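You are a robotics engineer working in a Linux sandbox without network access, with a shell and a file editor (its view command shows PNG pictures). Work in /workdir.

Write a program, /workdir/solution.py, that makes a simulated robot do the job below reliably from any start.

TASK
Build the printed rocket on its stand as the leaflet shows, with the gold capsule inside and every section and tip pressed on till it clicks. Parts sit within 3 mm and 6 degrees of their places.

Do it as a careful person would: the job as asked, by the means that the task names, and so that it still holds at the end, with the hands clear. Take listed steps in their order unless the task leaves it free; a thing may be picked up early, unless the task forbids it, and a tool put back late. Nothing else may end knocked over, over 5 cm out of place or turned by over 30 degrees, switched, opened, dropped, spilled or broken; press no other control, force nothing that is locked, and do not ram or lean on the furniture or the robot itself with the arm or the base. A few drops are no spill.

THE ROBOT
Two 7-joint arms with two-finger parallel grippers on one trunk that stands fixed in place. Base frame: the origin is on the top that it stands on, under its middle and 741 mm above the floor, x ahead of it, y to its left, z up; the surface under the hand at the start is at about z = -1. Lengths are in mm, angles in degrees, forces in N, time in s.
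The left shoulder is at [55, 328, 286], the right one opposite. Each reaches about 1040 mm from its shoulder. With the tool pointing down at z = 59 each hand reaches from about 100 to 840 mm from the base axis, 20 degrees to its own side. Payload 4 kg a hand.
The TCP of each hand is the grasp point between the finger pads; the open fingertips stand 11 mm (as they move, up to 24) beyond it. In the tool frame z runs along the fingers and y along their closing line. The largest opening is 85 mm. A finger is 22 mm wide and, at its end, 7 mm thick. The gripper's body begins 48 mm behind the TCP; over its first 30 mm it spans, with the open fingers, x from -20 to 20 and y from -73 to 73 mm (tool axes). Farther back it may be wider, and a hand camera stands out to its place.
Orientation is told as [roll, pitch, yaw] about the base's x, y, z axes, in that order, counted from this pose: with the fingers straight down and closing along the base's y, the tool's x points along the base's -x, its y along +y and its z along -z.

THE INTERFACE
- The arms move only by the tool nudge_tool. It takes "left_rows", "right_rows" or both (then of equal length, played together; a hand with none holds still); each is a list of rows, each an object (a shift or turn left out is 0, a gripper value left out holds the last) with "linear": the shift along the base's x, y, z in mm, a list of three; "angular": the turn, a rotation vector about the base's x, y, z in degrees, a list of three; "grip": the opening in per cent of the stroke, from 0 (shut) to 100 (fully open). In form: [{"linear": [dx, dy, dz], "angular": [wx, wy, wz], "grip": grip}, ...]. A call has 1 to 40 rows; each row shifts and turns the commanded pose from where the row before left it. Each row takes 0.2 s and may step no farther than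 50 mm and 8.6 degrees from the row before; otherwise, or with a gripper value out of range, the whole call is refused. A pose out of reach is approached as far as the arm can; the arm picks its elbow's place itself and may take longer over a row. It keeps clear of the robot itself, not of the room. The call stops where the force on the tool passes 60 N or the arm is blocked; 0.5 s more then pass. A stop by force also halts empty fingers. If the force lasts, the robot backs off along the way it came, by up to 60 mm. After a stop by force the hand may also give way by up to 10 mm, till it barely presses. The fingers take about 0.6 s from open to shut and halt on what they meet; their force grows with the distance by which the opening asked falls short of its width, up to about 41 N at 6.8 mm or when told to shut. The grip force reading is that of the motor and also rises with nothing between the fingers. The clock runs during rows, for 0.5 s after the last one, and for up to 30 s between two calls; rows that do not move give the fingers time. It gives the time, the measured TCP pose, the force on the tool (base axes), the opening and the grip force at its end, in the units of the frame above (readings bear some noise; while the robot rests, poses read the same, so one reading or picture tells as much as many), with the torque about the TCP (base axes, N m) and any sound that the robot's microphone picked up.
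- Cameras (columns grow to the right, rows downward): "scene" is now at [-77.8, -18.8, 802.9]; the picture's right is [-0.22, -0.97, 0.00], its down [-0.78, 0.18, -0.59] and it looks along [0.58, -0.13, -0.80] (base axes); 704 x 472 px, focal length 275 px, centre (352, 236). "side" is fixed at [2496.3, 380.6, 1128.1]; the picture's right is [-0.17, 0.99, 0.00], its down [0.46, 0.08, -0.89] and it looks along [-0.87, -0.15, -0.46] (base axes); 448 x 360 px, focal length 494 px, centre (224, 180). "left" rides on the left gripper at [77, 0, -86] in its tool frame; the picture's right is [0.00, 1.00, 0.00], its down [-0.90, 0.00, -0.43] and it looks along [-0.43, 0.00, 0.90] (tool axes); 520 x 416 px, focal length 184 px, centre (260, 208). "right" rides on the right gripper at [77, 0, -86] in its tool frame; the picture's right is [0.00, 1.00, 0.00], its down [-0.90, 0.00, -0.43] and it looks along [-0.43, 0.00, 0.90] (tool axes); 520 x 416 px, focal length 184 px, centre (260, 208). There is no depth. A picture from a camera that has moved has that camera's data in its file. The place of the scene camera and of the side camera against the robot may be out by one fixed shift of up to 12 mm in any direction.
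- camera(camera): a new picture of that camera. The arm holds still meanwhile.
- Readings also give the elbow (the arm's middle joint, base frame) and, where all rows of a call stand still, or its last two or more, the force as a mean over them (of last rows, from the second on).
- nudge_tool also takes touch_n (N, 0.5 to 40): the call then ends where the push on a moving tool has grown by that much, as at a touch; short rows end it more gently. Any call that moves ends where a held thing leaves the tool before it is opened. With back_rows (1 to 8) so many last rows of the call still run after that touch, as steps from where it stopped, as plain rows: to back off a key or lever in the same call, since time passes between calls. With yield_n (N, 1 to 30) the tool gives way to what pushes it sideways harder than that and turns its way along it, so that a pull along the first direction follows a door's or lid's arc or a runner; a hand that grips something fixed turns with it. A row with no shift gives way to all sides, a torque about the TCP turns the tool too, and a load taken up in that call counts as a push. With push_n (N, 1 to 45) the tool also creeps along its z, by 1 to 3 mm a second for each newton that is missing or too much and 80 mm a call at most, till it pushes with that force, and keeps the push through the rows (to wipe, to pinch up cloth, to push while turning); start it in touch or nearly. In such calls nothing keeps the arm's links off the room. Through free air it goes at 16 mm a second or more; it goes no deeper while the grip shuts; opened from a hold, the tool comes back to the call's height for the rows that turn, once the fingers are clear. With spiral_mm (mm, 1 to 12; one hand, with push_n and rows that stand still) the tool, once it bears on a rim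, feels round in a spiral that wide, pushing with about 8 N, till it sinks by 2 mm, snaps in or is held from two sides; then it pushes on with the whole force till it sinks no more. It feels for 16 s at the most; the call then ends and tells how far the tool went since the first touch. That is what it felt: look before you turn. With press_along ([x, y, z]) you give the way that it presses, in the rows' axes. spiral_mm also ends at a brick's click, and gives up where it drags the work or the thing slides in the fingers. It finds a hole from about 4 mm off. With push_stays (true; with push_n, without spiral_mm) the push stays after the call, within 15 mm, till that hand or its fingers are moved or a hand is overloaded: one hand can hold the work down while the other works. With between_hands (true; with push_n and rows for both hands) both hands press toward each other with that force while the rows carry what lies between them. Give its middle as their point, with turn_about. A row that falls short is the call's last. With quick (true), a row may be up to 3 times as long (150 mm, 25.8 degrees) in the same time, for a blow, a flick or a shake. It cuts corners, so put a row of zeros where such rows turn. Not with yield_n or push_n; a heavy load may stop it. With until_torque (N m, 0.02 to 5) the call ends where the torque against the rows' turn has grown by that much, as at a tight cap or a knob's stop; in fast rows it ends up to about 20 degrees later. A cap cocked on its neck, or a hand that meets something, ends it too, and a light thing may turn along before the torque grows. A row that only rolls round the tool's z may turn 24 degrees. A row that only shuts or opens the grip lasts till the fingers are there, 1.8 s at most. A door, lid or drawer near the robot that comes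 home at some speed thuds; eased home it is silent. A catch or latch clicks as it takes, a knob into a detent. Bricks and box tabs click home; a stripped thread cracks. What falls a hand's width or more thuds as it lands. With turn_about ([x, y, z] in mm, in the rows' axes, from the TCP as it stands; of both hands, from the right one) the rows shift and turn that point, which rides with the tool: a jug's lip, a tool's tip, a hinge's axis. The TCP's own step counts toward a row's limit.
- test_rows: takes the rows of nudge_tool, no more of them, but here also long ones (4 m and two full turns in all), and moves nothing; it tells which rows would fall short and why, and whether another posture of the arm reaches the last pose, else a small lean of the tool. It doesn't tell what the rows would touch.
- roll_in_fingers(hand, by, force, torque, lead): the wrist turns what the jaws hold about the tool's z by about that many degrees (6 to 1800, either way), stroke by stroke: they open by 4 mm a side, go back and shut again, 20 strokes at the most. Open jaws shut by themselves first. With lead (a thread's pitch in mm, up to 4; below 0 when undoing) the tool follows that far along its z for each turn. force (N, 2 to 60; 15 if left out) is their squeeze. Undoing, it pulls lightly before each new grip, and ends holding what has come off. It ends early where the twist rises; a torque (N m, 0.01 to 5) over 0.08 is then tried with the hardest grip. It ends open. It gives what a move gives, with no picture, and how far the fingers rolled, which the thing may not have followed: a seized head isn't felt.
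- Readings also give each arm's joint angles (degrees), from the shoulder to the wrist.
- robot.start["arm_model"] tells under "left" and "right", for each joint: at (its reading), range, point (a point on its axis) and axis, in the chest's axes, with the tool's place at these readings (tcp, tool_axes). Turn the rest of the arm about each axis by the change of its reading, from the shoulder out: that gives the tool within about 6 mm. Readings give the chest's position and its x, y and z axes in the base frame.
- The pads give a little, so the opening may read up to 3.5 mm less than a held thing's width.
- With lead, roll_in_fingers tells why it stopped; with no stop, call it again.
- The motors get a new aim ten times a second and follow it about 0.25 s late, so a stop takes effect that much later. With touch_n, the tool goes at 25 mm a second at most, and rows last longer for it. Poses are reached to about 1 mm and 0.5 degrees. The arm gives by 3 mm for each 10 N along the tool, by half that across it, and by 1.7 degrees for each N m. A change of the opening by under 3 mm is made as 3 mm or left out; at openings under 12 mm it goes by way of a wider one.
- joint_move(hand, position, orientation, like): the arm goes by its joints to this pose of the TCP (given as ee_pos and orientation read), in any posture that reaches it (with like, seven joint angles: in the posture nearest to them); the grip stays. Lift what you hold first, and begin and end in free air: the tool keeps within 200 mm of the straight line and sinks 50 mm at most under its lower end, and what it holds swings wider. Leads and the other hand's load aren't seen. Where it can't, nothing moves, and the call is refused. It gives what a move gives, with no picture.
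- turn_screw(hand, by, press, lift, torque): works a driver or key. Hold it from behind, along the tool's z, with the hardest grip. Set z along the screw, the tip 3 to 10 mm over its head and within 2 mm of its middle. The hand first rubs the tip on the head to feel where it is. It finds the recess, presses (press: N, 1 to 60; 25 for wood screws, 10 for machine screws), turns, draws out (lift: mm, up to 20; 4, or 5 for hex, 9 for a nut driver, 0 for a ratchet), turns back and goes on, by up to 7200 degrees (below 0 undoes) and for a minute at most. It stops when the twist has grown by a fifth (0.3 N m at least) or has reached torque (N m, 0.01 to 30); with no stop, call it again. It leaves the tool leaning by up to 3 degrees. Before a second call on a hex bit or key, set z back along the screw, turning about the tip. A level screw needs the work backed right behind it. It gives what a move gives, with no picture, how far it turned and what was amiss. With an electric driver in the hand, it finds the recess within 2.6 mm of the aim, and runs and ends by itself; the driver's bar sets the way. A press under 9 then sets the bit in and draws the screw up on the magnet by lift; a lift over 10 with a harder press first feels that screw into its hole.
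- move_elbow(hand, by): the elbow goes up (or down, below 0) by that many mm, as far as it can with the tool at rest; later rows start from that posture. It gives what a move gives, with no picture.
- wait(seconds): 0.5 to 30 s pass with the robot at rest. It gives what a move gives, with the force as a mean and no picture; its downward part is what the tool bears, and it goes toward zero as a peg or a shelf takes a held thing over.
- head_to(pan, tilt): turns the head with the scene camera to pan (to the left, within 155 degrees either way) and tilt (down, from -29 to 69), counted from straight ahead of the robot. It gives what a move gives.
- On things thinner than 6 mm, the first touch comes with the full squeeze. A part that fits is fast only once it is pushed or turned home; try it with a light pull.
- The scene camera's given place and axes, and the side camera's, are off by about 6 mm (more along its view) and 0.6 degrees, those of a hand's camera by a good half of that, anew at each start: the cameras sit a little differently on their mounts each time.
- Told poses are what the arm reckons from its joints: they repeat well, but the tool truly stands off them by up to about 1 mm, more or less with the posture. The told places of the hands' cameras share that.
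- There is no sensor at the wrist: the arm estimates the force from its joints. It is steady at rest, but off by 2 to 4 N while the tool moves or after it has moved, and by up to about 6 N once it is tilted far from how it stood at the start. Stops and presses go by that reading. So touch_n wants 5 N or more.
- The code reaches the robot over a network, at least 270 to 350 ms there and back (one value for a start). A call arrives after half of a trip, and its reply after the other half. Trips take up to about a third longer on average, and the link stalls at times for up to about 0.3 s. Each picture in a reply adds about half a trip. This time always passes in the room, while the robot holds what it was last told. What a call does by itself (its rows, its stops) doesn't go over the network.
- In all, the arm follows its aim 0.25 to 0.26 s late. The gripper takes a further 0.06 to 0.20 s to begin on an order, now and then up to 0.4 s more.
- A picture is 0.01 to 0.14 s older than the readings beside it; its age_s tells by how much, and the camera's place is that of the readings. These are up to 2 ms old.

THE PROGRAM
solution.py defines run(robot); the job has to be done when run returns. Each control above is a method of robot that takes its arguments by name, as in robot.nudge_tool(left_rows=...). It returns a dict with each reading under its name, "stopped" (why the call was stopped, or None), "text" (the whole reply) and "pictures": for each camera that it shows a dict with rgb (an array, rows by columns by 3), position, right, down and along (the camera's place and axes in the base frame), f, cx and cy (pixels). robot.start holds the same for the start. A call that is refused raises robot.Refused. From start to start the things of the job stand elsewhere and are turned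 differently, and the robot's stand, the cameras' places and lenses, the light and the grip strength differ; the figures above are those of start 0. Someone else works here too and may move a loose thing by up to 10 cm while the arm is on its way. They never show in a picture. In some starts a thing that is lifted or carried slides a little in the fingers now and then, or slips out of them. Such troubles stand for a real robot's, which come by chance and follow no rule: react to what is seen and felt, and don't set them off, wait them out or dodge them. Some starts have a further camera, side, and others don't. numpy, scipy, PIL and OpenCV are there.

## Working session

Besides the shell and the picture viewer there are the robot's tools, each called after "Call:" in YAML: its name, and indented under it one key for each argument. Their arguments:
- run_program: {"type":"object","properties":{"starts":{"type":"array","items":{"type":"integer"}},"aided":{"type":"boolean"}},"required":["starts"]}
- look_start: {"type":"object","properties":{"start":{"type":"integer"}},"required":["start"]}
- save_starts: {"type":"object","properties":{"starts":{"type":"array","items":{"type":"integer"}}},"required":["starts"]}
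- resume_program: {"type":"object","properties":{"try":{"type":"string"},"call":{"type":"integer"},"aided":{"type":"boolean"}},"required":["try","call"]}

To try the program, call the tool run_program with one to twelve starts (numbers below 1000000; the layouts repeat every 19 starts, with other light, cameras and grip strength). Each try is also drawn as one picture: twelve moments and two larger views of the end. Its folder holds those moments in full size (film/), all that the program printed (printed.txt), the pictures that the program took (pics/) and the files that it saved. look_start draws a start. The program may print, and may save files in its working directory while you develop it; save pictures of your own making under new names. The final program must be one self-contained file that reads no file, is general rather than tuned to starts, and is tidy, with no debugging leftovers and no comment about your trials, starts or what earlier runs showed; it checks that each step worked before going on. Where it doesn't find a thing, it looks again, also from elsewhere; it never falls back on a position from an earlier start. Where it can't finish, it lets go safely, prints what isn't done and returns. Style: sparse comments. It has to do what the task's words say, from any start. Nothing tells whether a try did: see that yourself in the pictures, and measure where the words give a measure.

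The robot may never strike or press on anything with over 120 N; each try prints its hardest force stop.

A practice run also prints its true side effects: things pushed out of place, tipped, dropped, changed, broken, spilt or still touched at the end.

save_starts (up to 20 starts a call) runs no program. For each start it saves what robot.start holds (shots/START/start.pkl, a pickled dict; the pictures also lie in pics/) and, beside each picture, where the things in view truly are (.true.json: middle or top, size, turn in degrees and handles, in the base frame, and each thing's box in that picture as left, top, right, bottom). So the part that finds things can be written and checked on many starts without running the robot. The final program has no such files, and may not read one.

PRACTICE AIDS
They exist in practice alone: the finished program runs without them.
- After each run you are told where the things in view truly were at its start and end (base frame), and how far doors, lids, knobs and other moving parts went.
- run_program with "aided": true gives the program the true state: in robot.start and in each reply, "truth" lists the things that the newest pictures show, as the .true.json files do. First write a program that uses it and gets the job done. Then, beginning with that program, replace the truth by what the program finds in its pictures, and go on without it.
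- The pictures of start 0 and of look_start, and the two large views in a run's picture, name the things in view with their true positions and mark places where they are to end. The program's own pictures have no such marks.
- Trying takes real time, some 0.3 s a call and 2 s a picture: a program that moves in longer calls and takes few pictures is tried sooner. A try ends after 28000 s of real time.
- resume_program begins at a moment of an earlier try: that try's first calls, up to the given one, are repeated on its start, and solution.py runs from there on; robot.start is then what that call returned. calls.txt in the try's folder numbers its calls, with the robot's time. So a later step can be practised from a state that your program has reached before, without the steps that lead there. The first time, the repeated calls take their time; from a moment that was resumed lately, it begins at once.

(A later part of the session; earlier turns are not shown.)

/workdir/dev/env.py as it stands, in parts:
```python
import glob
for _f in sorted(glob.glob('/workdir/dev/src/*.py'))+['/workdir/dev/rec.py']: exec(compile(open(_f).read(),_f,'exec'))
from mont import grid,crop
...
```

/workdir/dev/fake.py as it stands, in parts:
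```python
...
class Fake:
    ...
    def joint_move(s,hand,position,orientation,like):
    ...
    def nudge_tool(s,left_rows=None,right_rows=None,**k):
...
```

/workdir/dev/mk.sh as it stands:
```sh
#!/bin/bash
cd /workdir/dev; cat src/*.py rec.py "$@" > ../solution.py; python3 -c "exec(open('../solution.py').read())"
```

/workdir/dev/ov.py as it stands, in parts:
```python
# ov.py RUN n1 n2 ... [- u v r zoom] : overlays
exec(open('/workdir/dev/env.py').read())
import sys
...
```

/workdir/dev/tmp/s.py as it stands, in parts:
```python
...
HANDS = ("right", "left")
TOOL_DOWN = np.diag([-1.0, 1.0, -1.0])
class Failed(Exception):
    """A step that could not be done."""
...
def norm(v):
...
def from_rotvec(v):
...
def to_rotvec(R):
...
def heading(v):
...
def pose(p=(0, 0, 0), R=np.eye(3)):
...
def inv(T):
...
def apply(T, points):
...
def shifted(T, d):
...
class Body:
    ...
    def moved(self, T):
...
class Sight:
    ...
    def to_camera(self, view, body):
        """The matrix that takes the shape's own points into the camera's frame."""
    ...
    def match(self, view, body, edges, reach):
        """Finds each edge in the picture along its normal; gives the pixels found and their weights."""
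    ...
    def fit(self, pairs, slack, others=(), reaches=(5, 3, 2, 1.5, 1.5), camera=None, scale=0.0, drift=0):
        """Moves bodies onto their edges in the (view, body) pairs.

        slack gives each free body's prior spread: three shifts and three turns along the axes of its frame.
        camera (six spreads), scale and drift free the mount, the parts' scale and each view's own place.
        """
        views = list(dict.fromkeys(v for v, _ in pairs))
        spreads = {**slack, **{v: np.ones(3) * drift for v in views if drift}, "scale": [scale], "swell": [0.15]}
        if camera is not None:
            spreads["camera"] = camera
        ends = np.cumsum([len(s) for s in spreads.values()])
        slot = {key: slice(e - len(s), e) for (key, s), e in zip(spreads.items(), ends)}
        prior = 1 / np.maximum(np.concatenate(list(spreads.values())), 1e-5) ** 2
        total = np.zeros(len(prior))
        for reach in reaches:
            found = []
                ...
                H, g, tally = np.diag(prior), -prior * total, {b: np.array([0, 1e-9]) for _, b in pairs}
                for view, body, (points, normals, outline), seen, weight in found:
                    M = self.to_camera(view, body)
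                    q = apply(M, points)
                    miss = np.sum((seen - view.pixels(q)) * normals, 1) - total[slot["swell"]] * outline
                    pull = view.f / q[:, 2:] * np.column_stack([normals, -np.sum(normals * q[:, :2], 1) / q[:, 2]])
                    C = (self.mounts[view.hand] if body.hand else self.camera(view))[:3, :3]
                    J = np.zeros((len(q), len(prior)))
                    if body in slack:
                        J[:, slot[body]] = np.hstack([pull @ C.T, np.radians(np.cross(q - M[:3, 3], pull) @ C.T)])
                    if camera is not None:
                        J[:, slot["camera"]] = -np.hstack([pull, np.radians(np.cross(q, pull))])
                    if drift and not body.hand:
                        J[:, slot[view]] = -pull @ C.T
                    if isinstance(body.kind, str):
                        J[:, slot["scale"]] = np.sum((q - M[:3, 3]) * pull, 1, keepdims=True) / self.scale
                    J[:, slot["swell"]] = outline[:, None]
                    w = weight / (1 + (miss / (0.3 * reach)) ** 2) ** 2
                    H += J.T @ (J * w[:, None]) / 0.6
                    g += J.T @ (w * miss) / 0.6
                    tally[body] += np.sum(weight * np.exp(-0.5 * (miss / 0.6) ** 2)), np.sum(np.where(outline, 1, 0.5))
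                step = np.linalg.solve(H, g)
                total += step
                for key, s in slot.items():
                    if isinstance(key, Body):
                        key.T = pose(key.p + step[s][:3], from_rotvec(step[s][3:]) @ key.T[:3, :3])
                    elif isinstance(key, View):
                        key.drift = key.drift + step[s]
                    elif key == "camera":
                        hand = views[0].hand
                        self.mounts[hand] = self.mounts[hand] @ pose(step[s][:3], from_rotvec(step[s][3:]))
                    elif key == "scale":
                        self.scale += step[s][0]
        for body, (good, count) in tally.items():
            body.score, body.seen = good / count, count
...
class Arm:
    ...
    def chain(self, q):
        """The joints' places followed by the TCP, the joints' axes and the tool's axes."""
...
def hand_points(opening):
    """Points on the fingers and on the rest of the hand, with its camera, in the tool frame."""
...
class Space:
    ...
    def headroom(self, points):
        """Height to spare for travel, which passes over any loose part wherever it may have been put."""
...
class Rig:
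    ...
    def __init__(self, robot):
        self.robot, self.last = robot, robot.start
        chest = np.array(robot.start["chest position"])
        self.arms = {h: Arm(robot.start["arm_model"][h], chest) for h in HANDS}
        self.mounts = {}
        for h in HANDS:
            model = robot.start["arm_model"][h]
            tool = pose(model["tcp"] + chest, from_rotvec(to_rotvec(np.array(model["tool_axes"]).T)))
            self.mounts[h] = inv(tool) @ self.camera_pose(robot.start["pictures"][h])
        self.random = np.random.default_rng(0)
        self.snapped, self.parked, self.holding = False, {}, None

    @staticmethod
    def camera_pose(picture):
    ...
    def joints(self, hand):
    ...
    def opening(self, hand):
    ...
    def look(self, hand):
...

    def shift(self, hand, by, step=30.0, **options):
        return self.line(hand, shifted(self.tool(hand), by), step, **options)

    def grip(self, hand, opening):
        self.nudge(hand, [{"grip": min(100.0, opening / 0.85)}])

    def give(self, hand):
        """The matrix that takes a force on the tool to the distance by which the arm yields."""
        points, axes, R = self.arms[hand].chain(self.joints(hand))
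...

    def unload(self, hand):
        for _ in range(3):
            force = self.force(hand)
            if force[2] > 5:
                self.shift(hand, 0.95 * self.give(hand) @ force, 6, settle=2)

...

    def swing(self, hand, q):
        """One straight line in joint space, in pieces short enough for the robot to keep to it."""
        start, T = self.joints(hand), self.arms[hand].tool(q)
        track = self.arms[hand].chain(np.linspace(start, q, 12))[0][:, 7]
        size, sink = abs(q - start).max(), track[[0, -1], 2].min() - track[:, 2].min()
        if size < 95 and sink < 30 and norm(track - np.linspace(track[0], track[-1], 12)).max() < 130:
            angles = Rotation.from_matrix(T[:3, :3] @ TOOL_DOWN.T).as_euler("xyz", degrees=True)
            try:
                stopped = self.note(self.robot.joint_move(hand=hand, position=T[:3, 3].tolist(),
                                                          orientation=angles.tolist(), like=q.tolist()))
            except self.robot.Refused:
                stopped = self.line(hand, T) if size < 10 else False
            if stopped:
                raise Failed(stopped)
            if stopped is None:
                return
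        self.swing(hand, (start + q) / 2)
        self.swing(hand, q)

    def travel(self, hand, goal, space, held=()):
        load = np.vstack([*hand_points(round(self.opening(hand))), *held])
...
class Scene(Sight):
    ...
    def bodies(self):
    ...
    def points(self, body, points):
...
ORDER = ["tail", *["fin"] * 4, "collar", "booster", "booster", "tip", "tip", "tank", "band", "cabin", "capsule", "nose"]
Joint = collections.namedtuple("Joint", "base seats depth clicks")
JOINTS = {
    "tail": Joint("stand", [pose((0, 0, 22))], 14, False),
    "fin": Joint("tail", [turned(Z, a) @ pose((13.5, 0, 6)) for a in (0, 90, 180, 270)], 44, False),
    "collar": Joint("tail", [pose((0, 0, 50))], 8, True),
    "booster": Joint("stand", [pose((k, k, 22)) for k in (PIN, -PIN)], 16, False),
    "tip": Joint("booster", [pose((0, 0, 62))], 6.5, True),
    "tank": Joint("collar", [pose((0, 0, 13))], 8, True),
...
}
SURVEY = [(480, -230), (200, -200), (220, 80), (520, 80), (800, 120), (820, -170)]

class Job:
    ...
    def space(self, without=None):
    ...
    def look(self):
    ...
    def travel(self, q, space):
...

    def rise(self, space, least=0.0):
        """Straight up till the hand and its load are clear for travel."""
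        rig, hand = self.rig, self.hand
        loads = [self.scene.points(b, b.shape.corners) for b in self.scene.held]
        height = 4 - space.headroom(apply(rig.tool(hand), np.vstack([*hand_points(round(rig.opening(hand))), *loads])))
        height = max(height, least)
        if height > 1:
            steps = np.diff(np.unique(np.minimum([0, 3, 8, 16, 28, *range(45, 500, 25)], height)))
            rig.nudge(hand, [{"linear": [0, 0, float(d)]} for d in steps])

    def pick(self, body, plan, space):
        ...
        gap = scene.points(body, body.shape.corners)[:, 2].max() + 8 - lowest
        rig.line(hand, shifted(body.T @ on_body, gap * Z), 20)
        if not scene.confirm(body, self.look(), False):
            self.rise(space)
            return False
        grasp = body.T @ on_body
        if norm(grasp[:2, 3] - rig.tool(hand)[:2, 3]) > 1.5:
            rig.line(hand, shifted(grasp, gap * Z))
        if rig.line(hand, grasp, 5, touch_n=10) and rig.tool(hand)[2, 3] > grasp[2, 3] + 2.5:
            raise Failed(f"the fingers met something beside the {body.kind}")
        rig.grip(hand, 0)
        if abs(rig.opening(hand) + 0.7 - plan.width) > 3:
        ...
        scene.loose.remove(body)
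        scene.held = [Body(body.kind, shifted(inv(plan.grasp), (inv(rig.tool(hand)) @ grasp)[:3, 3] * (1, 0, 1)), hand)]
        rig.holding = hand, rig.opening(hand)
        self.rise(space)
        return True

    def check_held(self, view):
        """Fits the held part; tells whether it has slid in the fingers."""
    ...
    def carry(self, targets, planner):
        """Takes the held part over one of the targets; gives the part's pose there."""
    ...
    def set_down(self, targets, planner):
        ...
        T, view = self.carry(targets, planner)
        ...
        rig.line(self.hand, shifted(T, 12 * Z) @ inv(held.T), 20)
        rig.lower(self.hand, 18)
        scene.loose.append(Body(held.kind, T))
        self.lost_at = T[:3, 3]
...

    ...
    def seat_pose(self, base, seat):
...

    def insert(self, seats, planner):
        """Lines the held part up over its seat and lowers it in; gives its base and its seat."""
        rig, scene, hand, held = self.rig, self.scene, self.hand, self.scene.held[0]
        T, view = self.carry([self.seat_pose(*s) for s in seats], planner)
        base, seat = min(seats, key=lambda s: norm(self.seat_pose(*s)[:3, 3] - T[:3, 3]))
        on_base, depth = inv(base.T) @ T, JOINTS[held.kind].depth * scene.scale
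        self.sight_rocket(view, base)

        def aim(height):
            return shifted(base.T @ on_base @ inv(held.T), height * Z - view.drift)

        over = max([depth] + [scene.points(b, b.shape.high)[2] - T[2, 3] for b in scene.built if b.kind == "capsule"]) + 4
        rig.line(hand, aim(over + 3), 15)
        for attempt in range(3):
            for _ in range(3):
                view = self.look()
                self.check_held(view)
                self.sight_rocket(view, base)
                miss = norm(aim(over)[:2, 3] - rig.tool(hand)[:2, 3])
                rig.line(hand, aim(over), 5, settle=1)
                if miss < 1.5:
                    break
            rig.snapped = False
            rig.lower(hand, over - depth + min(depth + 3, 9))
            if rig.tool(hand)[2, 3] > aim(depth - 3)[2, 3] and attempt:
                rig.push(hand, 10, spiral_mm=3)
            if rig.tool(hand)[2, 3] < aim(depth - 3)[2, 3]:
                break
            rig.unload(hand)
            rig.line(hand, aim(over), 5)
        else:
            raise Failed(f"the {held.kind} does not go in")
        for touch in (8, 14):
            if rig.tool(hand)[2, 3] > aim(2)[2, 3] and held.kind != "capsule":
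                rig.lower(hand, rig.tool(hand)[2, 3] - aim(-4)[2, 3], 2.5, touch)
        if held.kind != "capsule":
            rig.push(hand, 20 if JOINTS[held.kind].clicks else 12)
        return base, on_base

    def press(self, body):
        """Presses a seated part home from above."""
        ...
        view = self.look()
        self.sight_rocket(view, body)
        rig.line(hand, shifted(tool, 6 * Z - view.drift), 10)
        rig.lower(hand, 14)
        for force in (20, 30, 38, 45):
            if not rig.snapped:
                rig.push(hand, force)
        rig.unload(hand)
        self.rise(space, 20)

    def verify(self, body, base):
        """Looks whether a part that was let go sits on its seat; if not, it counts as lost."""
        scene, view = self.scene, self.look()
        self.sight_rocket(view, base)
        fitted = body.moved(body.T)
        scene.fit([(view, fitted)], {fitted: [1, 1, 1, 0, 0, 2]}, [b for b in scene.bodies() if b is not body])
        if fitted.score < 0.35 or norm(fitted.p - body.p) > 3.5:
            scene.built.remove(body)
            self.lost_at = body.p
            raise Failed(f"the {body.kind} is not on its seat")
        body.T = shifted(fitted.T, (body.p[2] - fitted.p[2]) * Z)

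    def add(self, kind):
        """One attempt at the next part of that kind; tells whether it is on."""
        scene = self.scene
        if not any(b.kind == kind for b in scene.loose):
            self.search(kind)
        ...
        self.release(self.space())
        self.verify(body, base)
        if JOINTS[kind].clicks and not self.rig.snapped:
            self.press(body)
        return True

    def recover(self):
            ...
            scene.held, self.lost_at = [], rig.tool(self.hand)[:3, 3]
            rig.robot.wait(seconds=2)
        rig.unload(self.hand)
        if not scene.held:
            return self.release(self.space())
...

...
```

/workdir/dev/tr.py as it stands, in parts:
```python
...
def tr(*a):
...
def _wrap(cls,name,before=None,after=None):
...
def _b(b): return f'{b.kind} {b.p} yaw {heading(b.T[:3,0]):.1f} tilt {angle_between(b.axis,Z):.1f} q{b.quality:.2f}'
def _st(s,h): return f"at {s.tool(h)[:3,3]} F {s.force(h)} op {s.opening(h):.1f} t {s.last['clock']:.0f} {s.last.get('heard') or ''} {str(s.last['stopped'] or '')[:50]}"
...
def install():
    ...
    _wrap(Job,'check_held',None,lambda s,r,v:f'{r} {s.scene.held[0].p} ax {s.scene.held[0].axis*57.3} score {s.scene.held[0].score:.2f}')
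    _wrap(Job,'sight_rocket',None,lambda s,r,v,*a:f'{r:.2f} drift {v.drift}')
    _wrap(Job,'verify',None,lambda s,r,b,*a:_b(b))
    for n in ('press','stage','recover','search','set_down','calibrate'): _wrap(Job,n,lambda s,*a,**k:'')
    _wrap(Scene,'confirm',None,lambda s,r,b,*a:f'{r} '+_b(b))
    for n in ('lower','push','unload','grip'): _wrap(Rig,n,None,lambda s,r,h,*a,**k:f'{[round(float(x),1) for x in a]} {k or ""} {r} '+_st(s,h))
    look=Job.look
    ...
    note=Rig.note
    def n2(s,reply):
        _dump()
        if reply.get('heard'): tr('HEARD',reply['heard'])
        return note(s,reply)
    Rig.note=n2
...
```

```bash
cd /workdir/dev; cat > ed.py <<'EOF'
import re
def sub(f,a,b,count=1):
    p='/workdir/dev/'+(f if f.endswith('.py') else 'src/'+[x for x in __import__('os').listdir('/workdir/dev/src') if x.startswith(f)][0]);s=open(p).read()
    assert s.count(a)==count,(s.count(a),a[:70]);open(p,'w').write(s.replace(a,b))
def fn(f,name,new):
    """replace the def called name (method or function) by new text ('' deletes)"""
    p='/workdir/dev/src/'+[x for x in __import__('os').listdir('/workdir/dev/src') if x.startswith(f)][0];L=open(p).read().split('\n')
    hits=[i for i,l in enumerate(L) if re.match(r'\s{0,4}def '+name+r'\(',l)];assert len(hits)==1,(name,hits);i=hits[0];ind=len(L[i])-len(L[i].lstrip())
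    j=i+1
    while j<len(L) and (not L[j].strip() or len(L[j])-len(L[j].lstrip())>ind): j+=1
    k=j
    while not L[k-1].strip(): k-=1
    L[i:k if new else j]=new.strip('\n').split('\n') if new else []
    open(p,'w').write('\n'.join(L))
EOF
python3 - <<'EOF'
from ed import *
sub('g',"        self.snapped, self.parked, self.holding = False, {}, None\n","        self.snapped, self.parked, self.holding = False, {}, None\n        self.aims = {h: self.tool(h) for h in HANDS}\n")
fn('g','note','''
    def note(self, hand, reply, aim):
        """Takes in a move's reply; gives why the move was cut short, or None."""
        self.last = reply
        stopped = reply["stopped"] or next((line for line in reply["text"].split("\\n") if line.startswith("stopped")), None)
        self.aims[hand] = self.tool(hand) if stopped else aim
        self.snapped |= any(word in str(reply.get("heard", "")) for word in ("snap", "click"))
        if self.holding and self.opening(self.holding[0]) < 0.5 * self.holding[1]:
            self.holding = None
            raise Failed("it slipped out of the fingers")
        return stopped
''')
fn('g','nudge','')
fn('g','line','''
    def line(self, hand, T, step=30.0, settle=0, ease=0, **options):
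        """A straight move to the tool pose T; ease sets a slow start and settle adds rows of rest."""
        start = self.aims[hand]
        shift, turn = T[:3, 3] - start[:3, 3], to_rotvec(T[:3, :3] @ start[:3, :3].T)
        n = int(np.clip(np.ceil((1 + ease) * max(norm(shift) / step, norm(turn) / 7)), 1, 40 - settle))
        rows = [{"linear": (shift * k).tolist(), "angular": (turn * k).tolist()}
                for k in np.diff(np.linspace(0, 1, n + 1) ** (1 + ease))]
        return self.note(hand, self.robot.nudge_tool(**{hand + "_rows": rows + [{}] * settle}, **options), T)
''')
fn('g','shift','''
    def shift(self, hand, by, step=30.0, **options):
        return self.line(hand, shifted(self.aims[hand], by), step, **options)
''')
fn('g','grip','''
    def grip(self, hand, opening):
        rows = [{"grip": min(100.0, opening / 0.85)}]
        self.note(hand, self.robot.nudge_tool(**{hand + "_rows": rows}), self.aims[hand])
''')
fn('g','lower','''
    def lower(self, hand, T, step=2.0, touch=6):
        """Goes gently down to the tool pose T; gives the height by which it falls short."""
        self.line(hand, T, step, settle=1, touch_n=touch)
        return self.tool(hand)[2, 3] - T[2, 3]
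''')
fn('g','push','''
    def push(self, hand, most, unloaded):
        """Pushes straight down, harder and harder till it clicks, making up for the arm's give."""
        goal = self.tool(hand)
        for force in np.linspace(0, most, int(most / 6.5) + 2)[1:]:
            now, aim = self.tool(hand), self.aims[hand]
            shift = 0.7 * (goal - now)[:3, 3] * (1, 1, 0) - self.give(hand) @ (force * Z + unloaded - self.force(hand))
            if self.snapped or self.line(hand, pose(aim[:3, 3] + shift, (goal @ inv(now) @ aim)[:3, :3]), 3, settle=3):
                break
        self.unload(hand)
''')
fn('g','unload','''
    def unload(self, hand):
        if norm((self.tool(hand) - self.aims[hand])[:3, 3]) > 1.3:
            self.line(hand, self.tool(hand), 6, settle=1)
''')
fn('g','swing','''
    def swing(self, hand, q):
        """One straight line in joint space, in pieces short enough for the robot to keep to it."""
        start, T = self.joints(hand), self.arms[hand].tool(q)
        track = self.arms[hand].chain(np.linspace(start, q, 12))[0][:, 7]
        size, sink = abs(q - start).max(), track[[0, -1], 2].min() - track[:, 2].min()
        if size < 95 and sink < 30 and norm(track - np.linspace(track[0], track[-1], 12)).max() < 130:
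            angles = Rotation.from_matrix(T[:3, :3] @ TOOL_DOWN.T).as_euler("xyz", degrees=True)
            try:
                stopped = self.note(hand, self.robot.joint_move(hand=hand, position=T[:3, 3].tolist(),
                                                                orientation=angles.tolist(), like=q.tolist()), T)
            except self.robot.Refused:
                stopped = self.line(hand, T) if size < 10 else False
            if stopped:
                raise Failed(stopped)
            if stopped is None:
                return
        self.swing(hand, (start + q) / 2)
        self.swing(hand, q)
''')
# rigid groups in the fit
sub('d',"""        slack gives each free body's prior spread: three shifts and three turns along the axes of its frame.
""","""        slack gives the prior spread of each free body, or tuple of bodies that move as one: three shifts and three turns.
""")
sub('d',"""        spreads = {**slack, ""","""        slack = {key if isinstance(key, tuple) else (key,): spread for key, spread in slack.items()}
        spreads = {**slack, """)
sub('d',"""                    if body in slack:
                        J[:, slot[body]] = np.hstack([pull @ C.T, np.radians(np.cross(q - M[:3, 3], pull) @ C.T)])
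""","""                    for group in slack:
                        if body in group:
                            lever = q - self.to_camera(view, group[0])[:3, 3]
                            J[:, slot[group]] = np.hstack([pull @ C.T, np.radians(np.cross(lever, pull) @ C.T)])
""")
sub('d',"""                    if isinstance(key, Body):
                        key.T = pose(key.p + step[s][:3], from_rotvec(step[s][3:]) @ key.T[:3, :3])
""","""                    if isinstance(key, tuple):
                        move = pose(key[0].p + step[s][:3], from_rotvec(step[s][3:])) @ pose(-key[0].p)
                        for body in key:
                            body.T = move @ body.T
""")
fn('j','rise','''
    def rise(self, space, least=0.0):
        """Straight up till the hand and its load are clear for travel."""
        rig, hand = self.rig, self.hand
        loads = [self.scene.points(b, b.shape.corners) for b in self.scene.held]
        height = 4 - space.headroom(apply(rig.aims[hand], np.vstack([*hand_points(round(rig.opening(hand))), *loads])))
        if max(height, least) > 1:
            rig.shift(hand, max(height, least) * Z, 22, ease=1)
''')
sub('j',"""        if rig.line(hand, grasp, 5, touch_n=10) and rig.tool(hand)[2, 3] > grasp[2, 3] + 2.5:""","""        if rig.lower(hand, grasp, 5, 8) > 2.5:""")
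sub('j',"""        rig.lower(self.hand, 18)
""","""        rig.lower(self.hand, shifted(T, -3 * Z) @ inv(held.T))
""")
fn('j','sight_rocket','''
    def sight_rocket(self, view, part):
        """Ties the rocket as built so far to the view; gives a copy of one part with its play fitted too."""
        scene, own = self.scene, part.moved(part.T)
        scene.fit([(view, b) for b in scene.built], {tuple(scene.built): [1.5, 1.5, 0, 0, 0, 1.5]},
                  scene.bodies() + scene.held, drift=(0.7, 0.7, 0.4))
        self.match = np.average([b.score for b in scene.built], weights=[b.seen for b in scene.built])
        if self.match < 0.3:
            raise Failed("the rocket is not where it was")
        own.T, others = part.T, [b for b in scene.bodies() + scene.held if b is not part]
        scene.fit([(view, own)], {own: [0.4, 0.4, 0, 0, 0, 2 * (part.kind in ("tail", "fin"))]}, others, (3, 2, 1.5))
        return own
''')
fn('j','insert','''
    def insert(self, seats, planner):
        """Lines the held part up over its seat and lowers it in; gives its base and its pose on that."""
        rig, scene, hand, held = self.rig, self.scene, self.hand, self.scene.held[0]
        T, view = self.carry([self.seat_pose(*s) for s in seats], planner)
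        base, seat = min(seats, key=lambda s: norm(self.seat_pose(*s)[:3, 3] - T[:3, 3]))
        on_base, joint = inv(base.T) @ T, JOINTS[held.kind]
        depth, seen = joint.depth * scene.scale, self.sight_rocket(view, base)

        def aim(height, offset=0.0):
            return shifted(seen.T @ on_base @ inv(held.T), height * Z + offset - view.drift)

        over = max([depth] + [scene.points(b, b.shape.high)[2] - T[2, 3] for b in scene.built if b.kind == "capsule"]) + 4
        rig.line(hand, aim(over + 2), 15)
        for i, offset in enumerate(PROBES @ T[:3, :3].T):
            for _ in range(3):
                view = self.look()
                self.check_held(view)
                seen = self.sight_rocket(view, base)
                miss = norm(aim(over)[:2, 3] - rig.tool(hand)[:2, 3])
                rig.line(hand, aim(over, offset), 5, settle=3)
                if miss < 3:
                    break
            rig.snapped, unloaded = False, rig.force(hand)
            rig.lower(hand, aim(depth - 4, offset))
            if rig.tool(hand)[2, 3] > aim(depth - 2.2)[2, 3] and (joint.tight or joint.clicks and i % 3 == 2):
                rig.push(hand, 18, unloaded)
            if rig.tool(hand)[2, 3] < aim(depth - 2.2)[2, 3]:
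                break
            rig.line(hand, aim(over), 5)
        else:
            raise Failed(f"the {held.kind} does not go in")
        if not joint.tight and not rig.snapped:
            short = rig.lower(hand, aim(-2.5, offset), 2.5)
            if joint.clicks or short > 4:
                rig.push(hand, 20 if joint.clicks else 12, unloaded)
        return base, on_base
''')
sub('j',"""        self.sight_rocket(view, body)
        rig.line(hand, shifted(tool, 6 * Z - view.drift), 10)
        rig.lower(hand, 14)
        for force in (20, 30, 38, 45):
            if not rig.snapped:
                rig.push(hand, force)
        rig.unload(hand)
""","""        tool = shifted(tool, -body.p)
        tool = shifted(tool, self.sight_rocket(view, body).p - view.drift)
        rig.line(hand, shifted(tool, 9 * Z), 10, settle=3)
        unloaded = rig.force(hand)
        if rig.lower(hand, shifted(tool, -5 * Z)) > 1:
            rig.push(hand, 50, unloaded)
""")
fn('j','verify','''
    def verify(self, body, base):
        """Looks whether a part that was let go is on its seat, and how high; if not, it counts as lost."""
        scene, view = self.scene, self.look()
        self.sight_rocket(view, base)
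        fits = [body.moved(shifted(body.T, dz * Z)) for dz in (0, 3, 6, *((-3, -6, -9, -12, -15) if body.kind == "capsule" else ()))]
        for fitted in fits:
            scene.fit([(view, fitted)], {fitted: [0.5, 0.5, 2, 0, 0, 2]}, [b for b in scene.bodies() if b is not body], (3, 2, 1.5))
        fitted = max(fits, key=lambda b: b.score)
        self.fitted = fitted.p - body.p, fitted.score
        if fitted.score < 0.35 or norm((fitted.p - body.p)[:2]) > 3.5:
            scene.built.remove(body)
            self.lost_at = body.p
            raise Failed(f"the {body.kind} is not on its seat")
        return fitted.p[2] - body.p[2]
''')
sub('j',"""        self.verify(body, base)
        if JOINTS[kind].clicks and not self.rig.snapped:
            self.press(body)
""","""        height = self.verify(body, base)
        if kind == "capsule":
            body.T = shifted(body.T, height * Z)
        if JOINTS[kind].clicks and not self.rig.snapped:
            body.T = shifted(body.T, height * Z)
            self.press(body)
            body.T = shifted(body.T, -height * Z)
""")
sub('j','"base seats depth clicks")','"base seats depth clicks tight", defaults=[False])')
sub('j','6.5, True),','6.5, True, True),')
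sub('j',"SURVEY = [","PROBES = np.array([(0, 0, 0), (0, 0, 0), (1, 0, 0), (-1, 0, 0), (0, 1, 0), (0, -1, 0), (2, 0, 0), (-2, 0, 0)])\nSURVEY = [")
sub('j',"""            rig.robot.wait(seconds=2)
        rig.unload(self.hand)
""","""            rig.robot.wait(seconds=2)
""")
sub('tr.py',"def n2(s,reply):","def n2(s,h,reply,aim):");sub('tr.py',"note(s,reply)","note(s,h,reply,aim)")
sub('tr.py',"f'{r:.2f} drift {v.drift}'","f'{s.match:.2f} drift {v.drift} stand {s.scene.built[0].p[:2]} {heading(s.scene.built[0].T[:3,0]):.1f} own {(r.p-a[0].p)[:2]} {to_rotvec(r.T[:3,:3]@a[0].T[:3,:3].T)[2]:.1f}'")
sub('tr.py',"lambda s,r,b,*a:_b(b))","lambda s,r,b,*a:'%s %.2f'%s.fitted)")
sub('tr.py',"""    for n in ('lower','push','unload','grip'): _wrap(Rig,n,None,lambda s,r,h,*a,**k:f'{[round(float(x),1) for x in a]} {k or ""} {r} '+_st(s,h))""",
"""    _wrap(Rig,'lower',None,lambda s,r,h,T,*a,**k:f'short {r:.1f} off {(s.tool(h)-T)[:2,3]} '+_st(s,h))
    _wrap(Rig,'push',None,lambda s,r,h,f,*a,**k:f'{f} '+_st(s,h))""")
sub('tr.py',"tr('HEARD',reply['heard'])","tr('HEARD',reply['heard'],reply[h+'_contact_force'])")
sub('j',"""        rig.holding = hand, rig.opening(hand)
""","""        rig.holding = hand, rig.opening(hand)
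        self.check_held(self.look())
""")
EOF
./mk.sh tr.py
```

```text
(no output)
```

Call:
run_program:
  starts: [0,1,3]

```text
start 0: the program ran to its end; ended at 293 s after 161 calls; force stops 0; side effects: none; picture: runs/017_start0/film.png
truly, at the start (base frame, mm): rocket stand middle [695.0, 85.0, 19.0], turned 10.0 degrees; tail section middle [522.0, -209.0, 30.0], turned -65.0 degrees; fin middle [230.0, -78.0, 27.0], turned -16.0 degrees; fin middle [240.0, -41.0, 27.0], turned -16.0 degrees; fin middle [251.0, -4.0, 27.0], turned -16.0 degrees; fin middle [261.0, 34.0, 27.0], turned -16.0 degrees; capsule middle [674.0, -162.0, 12.0], turned 90.0 degrees; booster middle [626.0, -226.0, 36.0], turned 107.0 degrees; booster middle [781.0, -78.0, 36.0], turned 169.0 degrees; collar middle [351.0, 100.0, 10.0], turned -167.0 degrees; tank section middle [599.0, -101.0, 23.0], turned 53.0 degrees; band middle [849.0, 145.0, 10.0], turned 7.0 degrees; cabin section middle [947.0, 133.0, 17.0], turned -56.0 degrees; nose cone middle [530.0, 30.0, 21.0], turned 5.0 degrees; booster tip middle [477.0, -127.0, 9.0], turned 41.0 degrees; booster tip middle [379.0, -140.0, 9.0], turned -89.0 degrees
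truly, at the end (base frame, mm): rocket stand middle [695.0, 85.0, 19.0], turned 10.0 degrees; tail section middle [695.0, 85.0, 54.0], turned 10.0 degrees; fin middle [401.0, 144.0, 2.0], turned -142.0 degrees; fin middle [656.0, 79.0, 52.0], turned -170.0 degrees; fin middle [400.0, -14.0, 22.0], turned -30.0 degrees; fin middle [129.0, 120.0, 22.0], turned 0.0 degrees; capsule middle [674.0, -162.0, 12.0], turned 90.0 degrees; booster middle [626.0, -226.0, 36.0], turned 107.0 degrees; booster middle [781.0, -78.0, 36.0], turned 169.0 degrees; collar middle [351.0, 100.0, 10.0], turned -167.0 degrees; tank section middle [599.0, -101.0, 23.0], turned 53.0 degrees; band middle [849.0, 145.0, 10.0], turned 7.0 degrees; cabin section middle [947.0, 133.0, 17.0], turned -56.0 degrees; nose cone middle [530.0, 30.0, 21.0], turned 5.0 degrees; booster tip middle [477.0, -127.0, 9.0], turned 41.0 degrees; booster tip middle [379.0, -140.0, 9.0], turned -89.0 degrees
fin: it slipped out of the fingers
fin: it slipped out of the fingers
fin: the fin cannot be put there as it is held
fin: the fin cannot be put there as it is held
fin: the fin cannot be put there as it is held
fin: the fin cannot be put there as it is held
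Traceback (most recent call last):
  File "solution.py", line 1700, in run
    try: _run(R)
         ~~~~^^^
  File "solution.py", line 1605, in run
    job.build()
    ~~~~~~~~~^^
  File "solution.py", line 1600, in build
    raise Failed(f"the {kind} could not be put on")
<run_path>.Failed: the fin could not be put on

start 1: the program ran to its end; ended at 584 s after 328 calls; force stops 0; side effects: rk tip1 is still touched; picture: runs/017_start1/film.png
truly, at the start (base frame, mm): rocket stand middle [623.0, -13.0, 20.0], turned 2.0 degrees; tail section middle [496.0, 27.0, 31.0], turned -9.0 degrees; fin middle [459.0, -179.0, 27.0], turned 28.0 degrees; fin middle [442.0, -146.0, 27.0], turned 28.0 degrees; fin middle [425.0, -113.0, 27.0], turned 28.0 degrees; fin middle [408.0, -81.0, 27.0], turned 28.0 degrees; capsule middle [572.0, 94.0, 12.0], turned -132.0 degrees; booster middle [952.0, -16.0, 37.0], turned -133.0 degrees; booster middle [873.0, -53.0, 37.0], turned 55.0 degrees; collar middle [281.0, -3.0, 11.0], turned -49.0 degrees; tank section middle [754.0, 15.0, 23.0], turned -174.0 degrees; band middle [683.0, -199.0, 11.0], turned 66.0 degrees; cabin section middle [592.0, -123.0, 18.0], turned 57.0 degrees; nose cone middle [878.0, 67.0, 21.0], turned -128.0 degrees; booster tip middle [299.0, -167.0, 10.0], turned 141.0 degrees; booster tip middle [247.0, -67.0, 10.0], turned 118.0 degrees
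truly, at the end (base frame, mm): rocket stand middle [623.0, -13.0, 20.0], turned 3.0 degrees; tail section middle [622.0, -14.0, 54.0], turned 3.0 degrees; fin middle [583.0, -15.0, 53.0], turned -177.0 degrees; fin middle [620.0, 26.0, 53.0], turned 93.0 degrees; fin middle [624.0, -53.0, 53.0], turned -87.0 degrees; fin middle [662.0, -12.0, 53.0], turned 3.0 degrees; capsule middle [572.0, 94.0, 12.0], turned -132.0 degrees; booster middle [595.0, -48.0, 78.0], turned -10.0 degrees; booster middle [651.0, 17.0, 60.0], turned 74.0 degrees; collar middle [622.0, -14.0, 89.0], turned -121.0 degrees; tank section middle [754.0, 15.0, 23.0], turned -174.0 degrees; band middle [683.0, -199.0, 11.0], turned 66.0 degrees; cabin section middle [592.0, -123.0, 18.0], turned 57.0 degrees; nose cone middle [878.0, 67.0, 21.0], turned -128.0 degrees; booster tip middle [299.0, -167.0, 10.0], turned 141.0 degrees; booster tip middle [595.0, -47.0, 129.0], turned -68.0 degrees
  [255] refused joint_move: it found no way there; nothing moved
  [256] refused joint_move: it found no way there; nothing moved
tip: the tip does not go in
   planner)
                  ^^^^^^^^
  File "solution.py", line 1660, in g
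    r=f(s,*a,**k)
  File "solution.py", line 1416, in set_down
    T, view = self.carry(targets, planner)
              ~~~~~~~~~~^^^^^^^^^^^^^^^^^^
  File "solution.py", line 1383, in carry
    raise Failed(f"the {held.kind} cannot be put there as it is held")
<run_path>.Failed: the tip cannot be put there as it is held

start 3: the program ran to its end; ended at 704 s after 377 calls; force stops 0; side effects: none; picture: runs/017_start3/film.png
truly, at the start (base frame, mm): rocket stand middle [495.0, -110.0, 10.0], turned 31.0 degrees; tail section middle [108.0, -36.0, 20.0], turned -100.0 degrees; fin middle [335.0, -84.0, 17.0], turned -2.0 degrees; fin middle [336.0, -45.0, 17.0], turned -2.0 degrees; fin middle [337.0, -6.0, 17.0], turned -2.0 degrees; fin middle [339.0, 33.0, 17.0], turned -2.0 degrees; capsule middle [762.0, -125.0, 3.0], turned 70.0 degrees; booster middle [712.0, -77.0, 25.0], turned -21.0 degrees; booster middle [890.0, -1.0, 25.0], turned -122.0 degrees; collar middle [258.0, 77.0, 2.0], turned -170.0 degrees; tank section middle [637.0, 1.0, 13.0], turned -118.0 degrees; band middle [558.0, 25.0, 2.0], turned -132.0 degrees; cabin section middle [737.0, 58.0, 8.0], turned -169.0 degrees; nose cone middle [780.0, 207.0, 11.0], turned 4.0 degrees; booster tip middle [206.0, -80.0, 1.0], turned 154.0 degrees; booster tip middle [397.0, -257.0, 1.0], turned 115.0 degrees
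truly, at the end (base frame, mm): rocket stand middle [496.0, -110.0, 10.0], turned 30.0 degrees; tail section middle [496.0, -110.0, 41.0], turned -150.0 degrees; fin middle [476.0, -80.0, 40.0], turned 126.0 degrees; fin middle [514.0, -141.0, 40.0], turned -60.0 degrees; fin middle [527.0, -92.0, 40.0], turned 30.0 degrees; fin middle [465.0, -128.0, 40.0], turned -150.0 degrees; capsule middle [762.0, -125.0, 3.0], turned 70.0 degrees; booster middle [522.0, 24.0, 2.0], turned 32.0 degrees; booster middle [486.0, -147.0, 47.0], turned -76.0 degrees; collar middle [496.0, -110.0, 72.0], turned -170.0 degrees; tank section middle [637.0, 1.0, 13.0], turned -118.0 degrees; band middle [559.0, 26.0, 2.0], turned -133.0 degrees; cabin section middle [737.0, 58.0, 8.0], turned -169.0 degrees; nose cone middle [780.0, 207.0, 11.0], turned 4.0 degrees; booster tip middle [487.0, -147.0, 87.0], turned -82.0 degrees; booster tip middle [504.0, -74.0, 35.0], turned 110.0 degrees
tip: the tip does not go in
tip: the tip is not on its seat
tip: the tip is out of reach
tip: the tip is out of reach
tip: the tip is out of reach
tip: the tip is out of reach
tip: the tip is out of reach
tip: the tip is out of reach
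Traceback (most recent call last):
  File "solution.py", line 1700, in run
    try: _run(R)
         ~~~~^^^
  File "solution.py", line 1605, in run
    job.build()
    ~~~~~~~~~^^
  File "solution.py", line 1600, in build
    raise Failed(f"the {kind} could not be put on")
<run_path>.Failed: the tip could not be put on
```

```bash
cd /workdir/runs; grep -v 'confirm\|sight_r\|^   \|pick ->' 017_start0/trace.txt | cut -c1-130 | sed -n 3,75p
```

```text
[26] add =========== tail
[26] pick tail [ 521.9 -209.    -1.2] yaw 24.0 tilt 0.0 q0.69 right cost 23 lean 15/15 w 47.4
[32]  lower -> short 0.4 off [-0.6  0.2] at [ 519.5 -207.4   52.5] F [2.8 1.3 4.7] op 59.2 t 76  
[34]  check_held -> False [-11.1  -0.1  52.8] ax [ 15.2  -0.1 -55.3] score 0.83
[37]  check_held -> False [-10.9  -0.2  52.9] ax [ 15.   -0.  -55.3] score 0.84
[39]  check_held -> False [-10.9  -0.2  52.9] ax [ 14.9   0.  -55.3] score 0.85
[41]  lower -> short -0.2 off [ 0.1 -0. ] at [692.5  82.3  87.2] F [3.4 0.5 2.4] op 47.6 t 92  
[42]  lower -> short 2.8 off [0.  0.4] at [692.4  82.7  76.6] F [ 1.  -1.9  5.6] op 47.6 t 94  
[46]  verify -> [0.1 0.  0.2] 0.86
[46] add =========== fin
[46] pick fin [205.4 -70.6   3.2] yaw -14.7 tilt 0.0 q0.65 right cost 50 lean 15/15 w 4.3
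[52]  lower -> short -0.3 off [-0.5  0.2] at [235.  -79.4  45.9] F [1.5 0.7 3.7] op 20.0 t 110  
[54]  check_held -> False [-17.7  -0.   49.1] ax [-14.9  -0.1 -55.3] score 0.76
[57] HEARD thud [2.5, 1.8, 1.6]
[57] PRINT fin: it slipped out of the fingers
[57] recover 
[59] add =========== fin
[59] pick fin [216.7 -34.    3.3] yaw -15.8 tilt 0.0 q0.67 right cost 42 lean 15/15 w 4.3
[65]  lower -> short 0.0 off [ 0.4 -0.4] at [246.8 -43.1  46.3] F [ 2.4 -0.3  2.3] op 20.0 t 137  
[67]  check_held -> False [-18.8  -0.1  49.3] ax [-15.2  -0.  -55.2] score 0.75
[73]  check_held -> False [-19.   -0.2  49.4] ax [-15.4  -0.1 -55.2] score 0.76
[75]  check_held -> False [-19.3  -0.2  49.3] ax [-15.7  -0.1 -55.1] score 0.83
[77]  lower -> short -0.5 off [-0.1 -0. ] at [649.1  76.9 113.5] F [-0.5  1.2  3. ] op 4.4 t 161  
[78]  lower -> short 3.3 off [-0.2 -0.1] at [649.   76.8  71.4] F [1.9 0.2 5.5] op 4.4 t 166  stopped in row 20 (right hand): the 
[81]  verify -> [ 0.  -0.1  0.6] 0.83
[81] add =========== fin
[81] pick fin [227.1   3.2   3.3] yaw -15.7 tilt 0.0 q0.73 right cost 73 lean 23/23 w 4.3
[84] add =========== fin
[84] pick fin [237.5  40.8   3.3] yaw -17.9 tilt 0.0 q0.61 right cost 72 lean 23/23 w 4.3
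[90]  lower -> short -0.2 off [ 0.3 -0. ] at [268.3  31.3  46.6] F [3.2 0.2 3.5] op 20.0 t 182  
[92]  check_held -> False [13.4 -0.2 52.5] ax [ 21.7  -0.2 -53. ] score 0.75
[93] PRINT fin: it slipped out of the fingers
[93] recover 
[95] add =========== fin
[95] pick fin [226.2   2.9   3.3] yaw -15.5 tilt 0.0 q0.86 right cost 64 lean 23/23 w 4.3
[98] add =========== fin
[98] pick fin [226.7   3.1   3.3] yaw -15.6 tilt 0.0 q0.88 right cost 72 lean 23/23 w 4.3
[104]  lower -> short -0.4 off [-0.2  0. ] at [257.2  -5.8  46.4] F [3.8 0.3 2.7] op 20.0 t 202  
[106]  check_held -> False [12.8 -0.2 52.3] ax [ 21.6  -0.1 -53.1] score 0.78
[107] PRINT fin: the fin cannot be put there as it is held
[107] recover 
[107] set_down 
[109]  check_held -> False [12.6 -0.2 52.3] ax [ 21.9  -0.2 -53. ] score 0.77
[111]  lower -> short 3.0 off [-0.1 -0. ] at [405.8 -18.   42.3] F [ 2.5 -1.4  3.3] op 4.4 t 213  stopped in row 9 (right hand): t
[113] add =========== fin
[113] pick fin [237.8  39.5   3.3] yaw -15.1 tilt 0.0 q0.76 right cost 64 lean 23/23 w 4.3
[119]  lower -> short -0.4 off [-0.2  0.1] at [268.6  31.6  46.4] F [ 2.6 -1.   3.9] op 20.0 t 225  
[121]  check_held -> False [11.9 -0.1 52.3] ax [ 22.1  -0.2 -52.9] score 0.76
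[122] PRINT fin: the fin cannot be put there as it is held
[122] recover 
[122] set_down 
[124]  check_held -> False [11.8 -0.1 52.4] ax [ 22.2  -0.2 -52.8] score 0.81
[126]  lower -> short 2.7 off [ 0.2 -0.1] at [136.4 120.3  42.2] F [2.3 0.7 3.1] op 4.4 t 236  stopped in row 9 (right hand): the 
[128] add =========== fin
[128] pick fin [378.3  -2.5  -1.2] yaw -30.0 tilt 0.0 q0.00 right cost 65 lean 22/23 w 4.3
[131] add =========== fin
[131] pick fin [104.9 120.   -1.2] yaw -0.0 tilt 0.0 q0.00 right cost 65 lean 23/23 w 4.3
[137]  lower -> short -0.4 off [-0.2 -0. ] at [137.  120.4  41.9] F [ 1.3 -1.   1.3] op 20.0 t 254  
[139]  check_held -> False [13.4 -0.2 52.6] ax [ 21.8  -0.1 -53. ] score 0.77
[140] PRINT fin: the fin cannot be put there as it is held
[140] recover 
[140] set_down 
[142]  check_held -> False [13.3 -0.2 52.6] ax [ 21.9  -0.1 -53. ] score 0.82
[144]  lower -> short 3.0 off [-0.2  0. ] at [137.2 120.4  42.4] F [1.7 0.5 3.8] op 4.4 t 264  stopped in row 9 (right hand): the 
[146] add =========== fin
[146] pick fin [377.9  -2.   -1.2] yaw -30.1 tilt 0.0 q0.84 right cost 65 lean 23/23 w 4.3
[152]  lower -> short -0.3 off [-0.6  0.4] at [405.9 -17.9  42. ] F [1.7 1.4 2.8] op 20.0 t 278  
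[154]  check_held -> False [12.7 -0.2 52.2] ax [ 21.9  -0.1 -53. ] score 0.74
[155] PRINT fin: the fin cannot be put there as it is held
[155] recover 
[155] set_down 
[157]  check_held -> False [12.6 -0.2 52.3] ax [ 22.   -0.1 -52.9] score 0.73
[159]  lower -> short 2.7 off [-0.2  0.4] at [405.8 -17.7  41.9] F [ 2.2 -0.3  3.2] op 4.4 t 289  stopped in row 9 (right hand): t
```

```bash
cd /workdir/dev; python3 lg.py 017_start0 55 57; python3 lg.py 017_start0 91 94; for s in 1 3; do echo; grep -n 'HEARD\|True \[\|PRINT' ../runs/017_start$s/trace.txt | cut -c1-110 | head -12; done; sed -n '/=== tip/,$p' ../runs/017_start1/trace.txt | grep -v 'confirm\|pick ->' | cut -c1-120 | head -24
```

```text
55 r 8r [ 0.   0.  83.5] g  -> [235.2, -79.8, 129.7] F [2.0, 1.3, 0.8] op 4.4  
56 r joint_move [ 42.  29.   2. 104. -12.  51.   5.] -> [343.2, -21.5, 133.1] F [1.7, -0.4, 0.5] op 4.4  
57 r joint_move [41. 37.  1. 86. -5. 55. 53.] -> [431.1, 17.3, 137.0] F [2.5, 1.8, 1.6] op 0.0 thud stopped (right hand): the held thing left the tool; the commanded pose is now the measured one
91 r 1r [0 0 0] g0.0  -> [268.4, 31.3, 46.5] F [3.15, 0.17, 3.44] op 4.4  
92 camera
93 r 8r [ 0.   0.  83.6] g  -> [268.3, 30.9, 121.3] F [1.7, 1.1, 2.4] op 0.0  row 8 (right hand): the held thing left the tool; the commanded pose is now the measured one
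94 r wait -> [268.3, 30.9, 121.2] F [1.68, 1.15, 2.4] op 0.0  

107:[147] HEARD snap [-3.0, 3.3, 15.9]
120:[165]  check_held -> True [27.5  0.1 73.5] ax [-23.5  -0.3 -52.3] score 0.43
123:[169]  check_held -> True [31.6  0.1 71.5] ax [-26.6  -0.3 -50.7] score 0.40
129:[177]  check_held -> True [28.8  0.1 72.9] ax [-23.9  -0.4 -52.1] score 0.42
141:[193]  check_held -> True [30.7  0.2 73.1] ax [-26.3  -0.4 -50.9] score 0.42
181:[255] PRINT   [255] refused joint_move: it found no way there; nothing moved
182:[256] PRINT   [256] refused joint_move: it found no way there; nothing moved
183:[260]  check_held -> True [ 0.1 -0.4 29.4] ax [-50.4  -0.4 -27.2] score 0.85
190:[272]  check_held -> True [-2.9 -0.3 33. ] ax [-39.   -0.3 -41.9] score 0.84
218:[327] PRINT tip: the tip does not go in

113:[168] HEARD snap [-1.9, -0.5, 21.4]
178:[256] HEARD snap [-1.2, 0.5, 11.8]
221:[337] PRINT tip: the tip does not go in
239:[364] PRINT tip: the tip is not on its seat
244:[371] PRINT tip: the tip is out of reach
248:[372] PRINT tip: the tip is out of reach
252:[373] PRINT tip: the tip is out of reach
256:[374] PRINT tip: the tip is out of reach
260:[375] PRINT tip: the tip is out of reach
264:[376] PRINT tip: the tip is out of reach
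[238] add =========== tip
[238] pick tip [246.3 -79.   15.6] yaw -88.3 tilt 114.0 q0.63 right cost 196 lean 56/60 w 23.8
[247]  lower -> short -0.2 off [-0.2  0.1] at [239.9 -58.2  29.2] F [-1.2  3.  -2.2] op 41.2 t 460  
[249]  check_held -> False [ 2.2 -0.1 27.2] ax [-49.7  -0.  -28.5] score 0.67
[255] PRINT   [255] refused joint_move: it found no way there; nothing moved
[256] PRINT   [256] refused joint_move: it found no way there; nothing moved
[260]  check_held -> True [ 0.1 -0.4 29.4] ax [-50.4  -0.4 -27.2] score 0.85
[262]  check_held -> False [ 0.1 -0.4 29.4] ax [-50.4  -0.4 -27.2] score 0.81
[262]  sight_rocket -> 0.63 drift [-0.1 -0.1  0.4] stand [622.5 -12.1] 2.0 own [ 0.2 -0.1] 0.0
[264]  check_held -> False [ 0.2 -0.5 29.4] ax [-50.5  -0.4 -27.1] score 0.83
[264]  sight_rocket -> 0.65 drift [-0.  -0.   0.5] stand [622.6 -11.9] 2.0 own [ 0.2 -0.1] 0.0
[266]  lower -> short 4.9 off [0.3 0.3] at [601.7 -67.  111.2] F [1.3 0.2 0.3] op 23.7 t 490  stopped in row 5 (right ha
[270]  push -> 18 at [601.8 -67.6 108.4] F [0.3 0.4 0.7] op 23.1 t 496  
[272]  check_held -> True [-2.9 -0.3 33. ] ax [-39.   -0.3 -41.9] score 0.84
[272]  sight_rocket -> 0.60 drift [ 0.  -0.   0.5] stand [622.5 -11.8] 2.0 own [0.3 0. ] 0.0
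[274]  lower -> short 3.6 off [0.5 0.7] at [601.7 -65.1 118. ] F [0.1 2.2 2.8] op 23.1 t 502  stopped in row 5 (right ha
[278]  push -> 18 at [601.2 -64.  117. ] F [0.  2.1 1.3] op 23.1 t 509  
[280]  check_held -> False [-2.9 -0.3 33. ] ax [-39.1  -0.3 -41.9] score 0.91
[280]  sight_rocket -> 0.58 drift [0.  0.  0.5] stand [622.5 -11.8] 1.9 own [-0.  -0.2] -0.0
[282]  lower -> short 2.8 off [ 0.4 -0.1] at [600.9 -65.3 117.2] F [-1.   0.4  0.1] op 23.1 t 514  stopped in row 5 (rig
[286]  push -> 18 at [600.9 -65.4 117.1] F [-0.6  0.1  2.3] op 23.1 t 521  
[288]  check_held -> False [-3.  -0.3 33. ] ax [-39.1  -0.3 -41.9] score 0.90
[288]  sight_rocket -> 0.60 drift [-0.   0.   0.7] stand [622.5 -12.1] 1.9 own [-0.  -0.2] -0.0
[290]  lower -> short 3.6 off [0.7 0.3] at [602.  -67.1 117.8] F [0.1 1.4 3. ] op 23.1 t 527  
```

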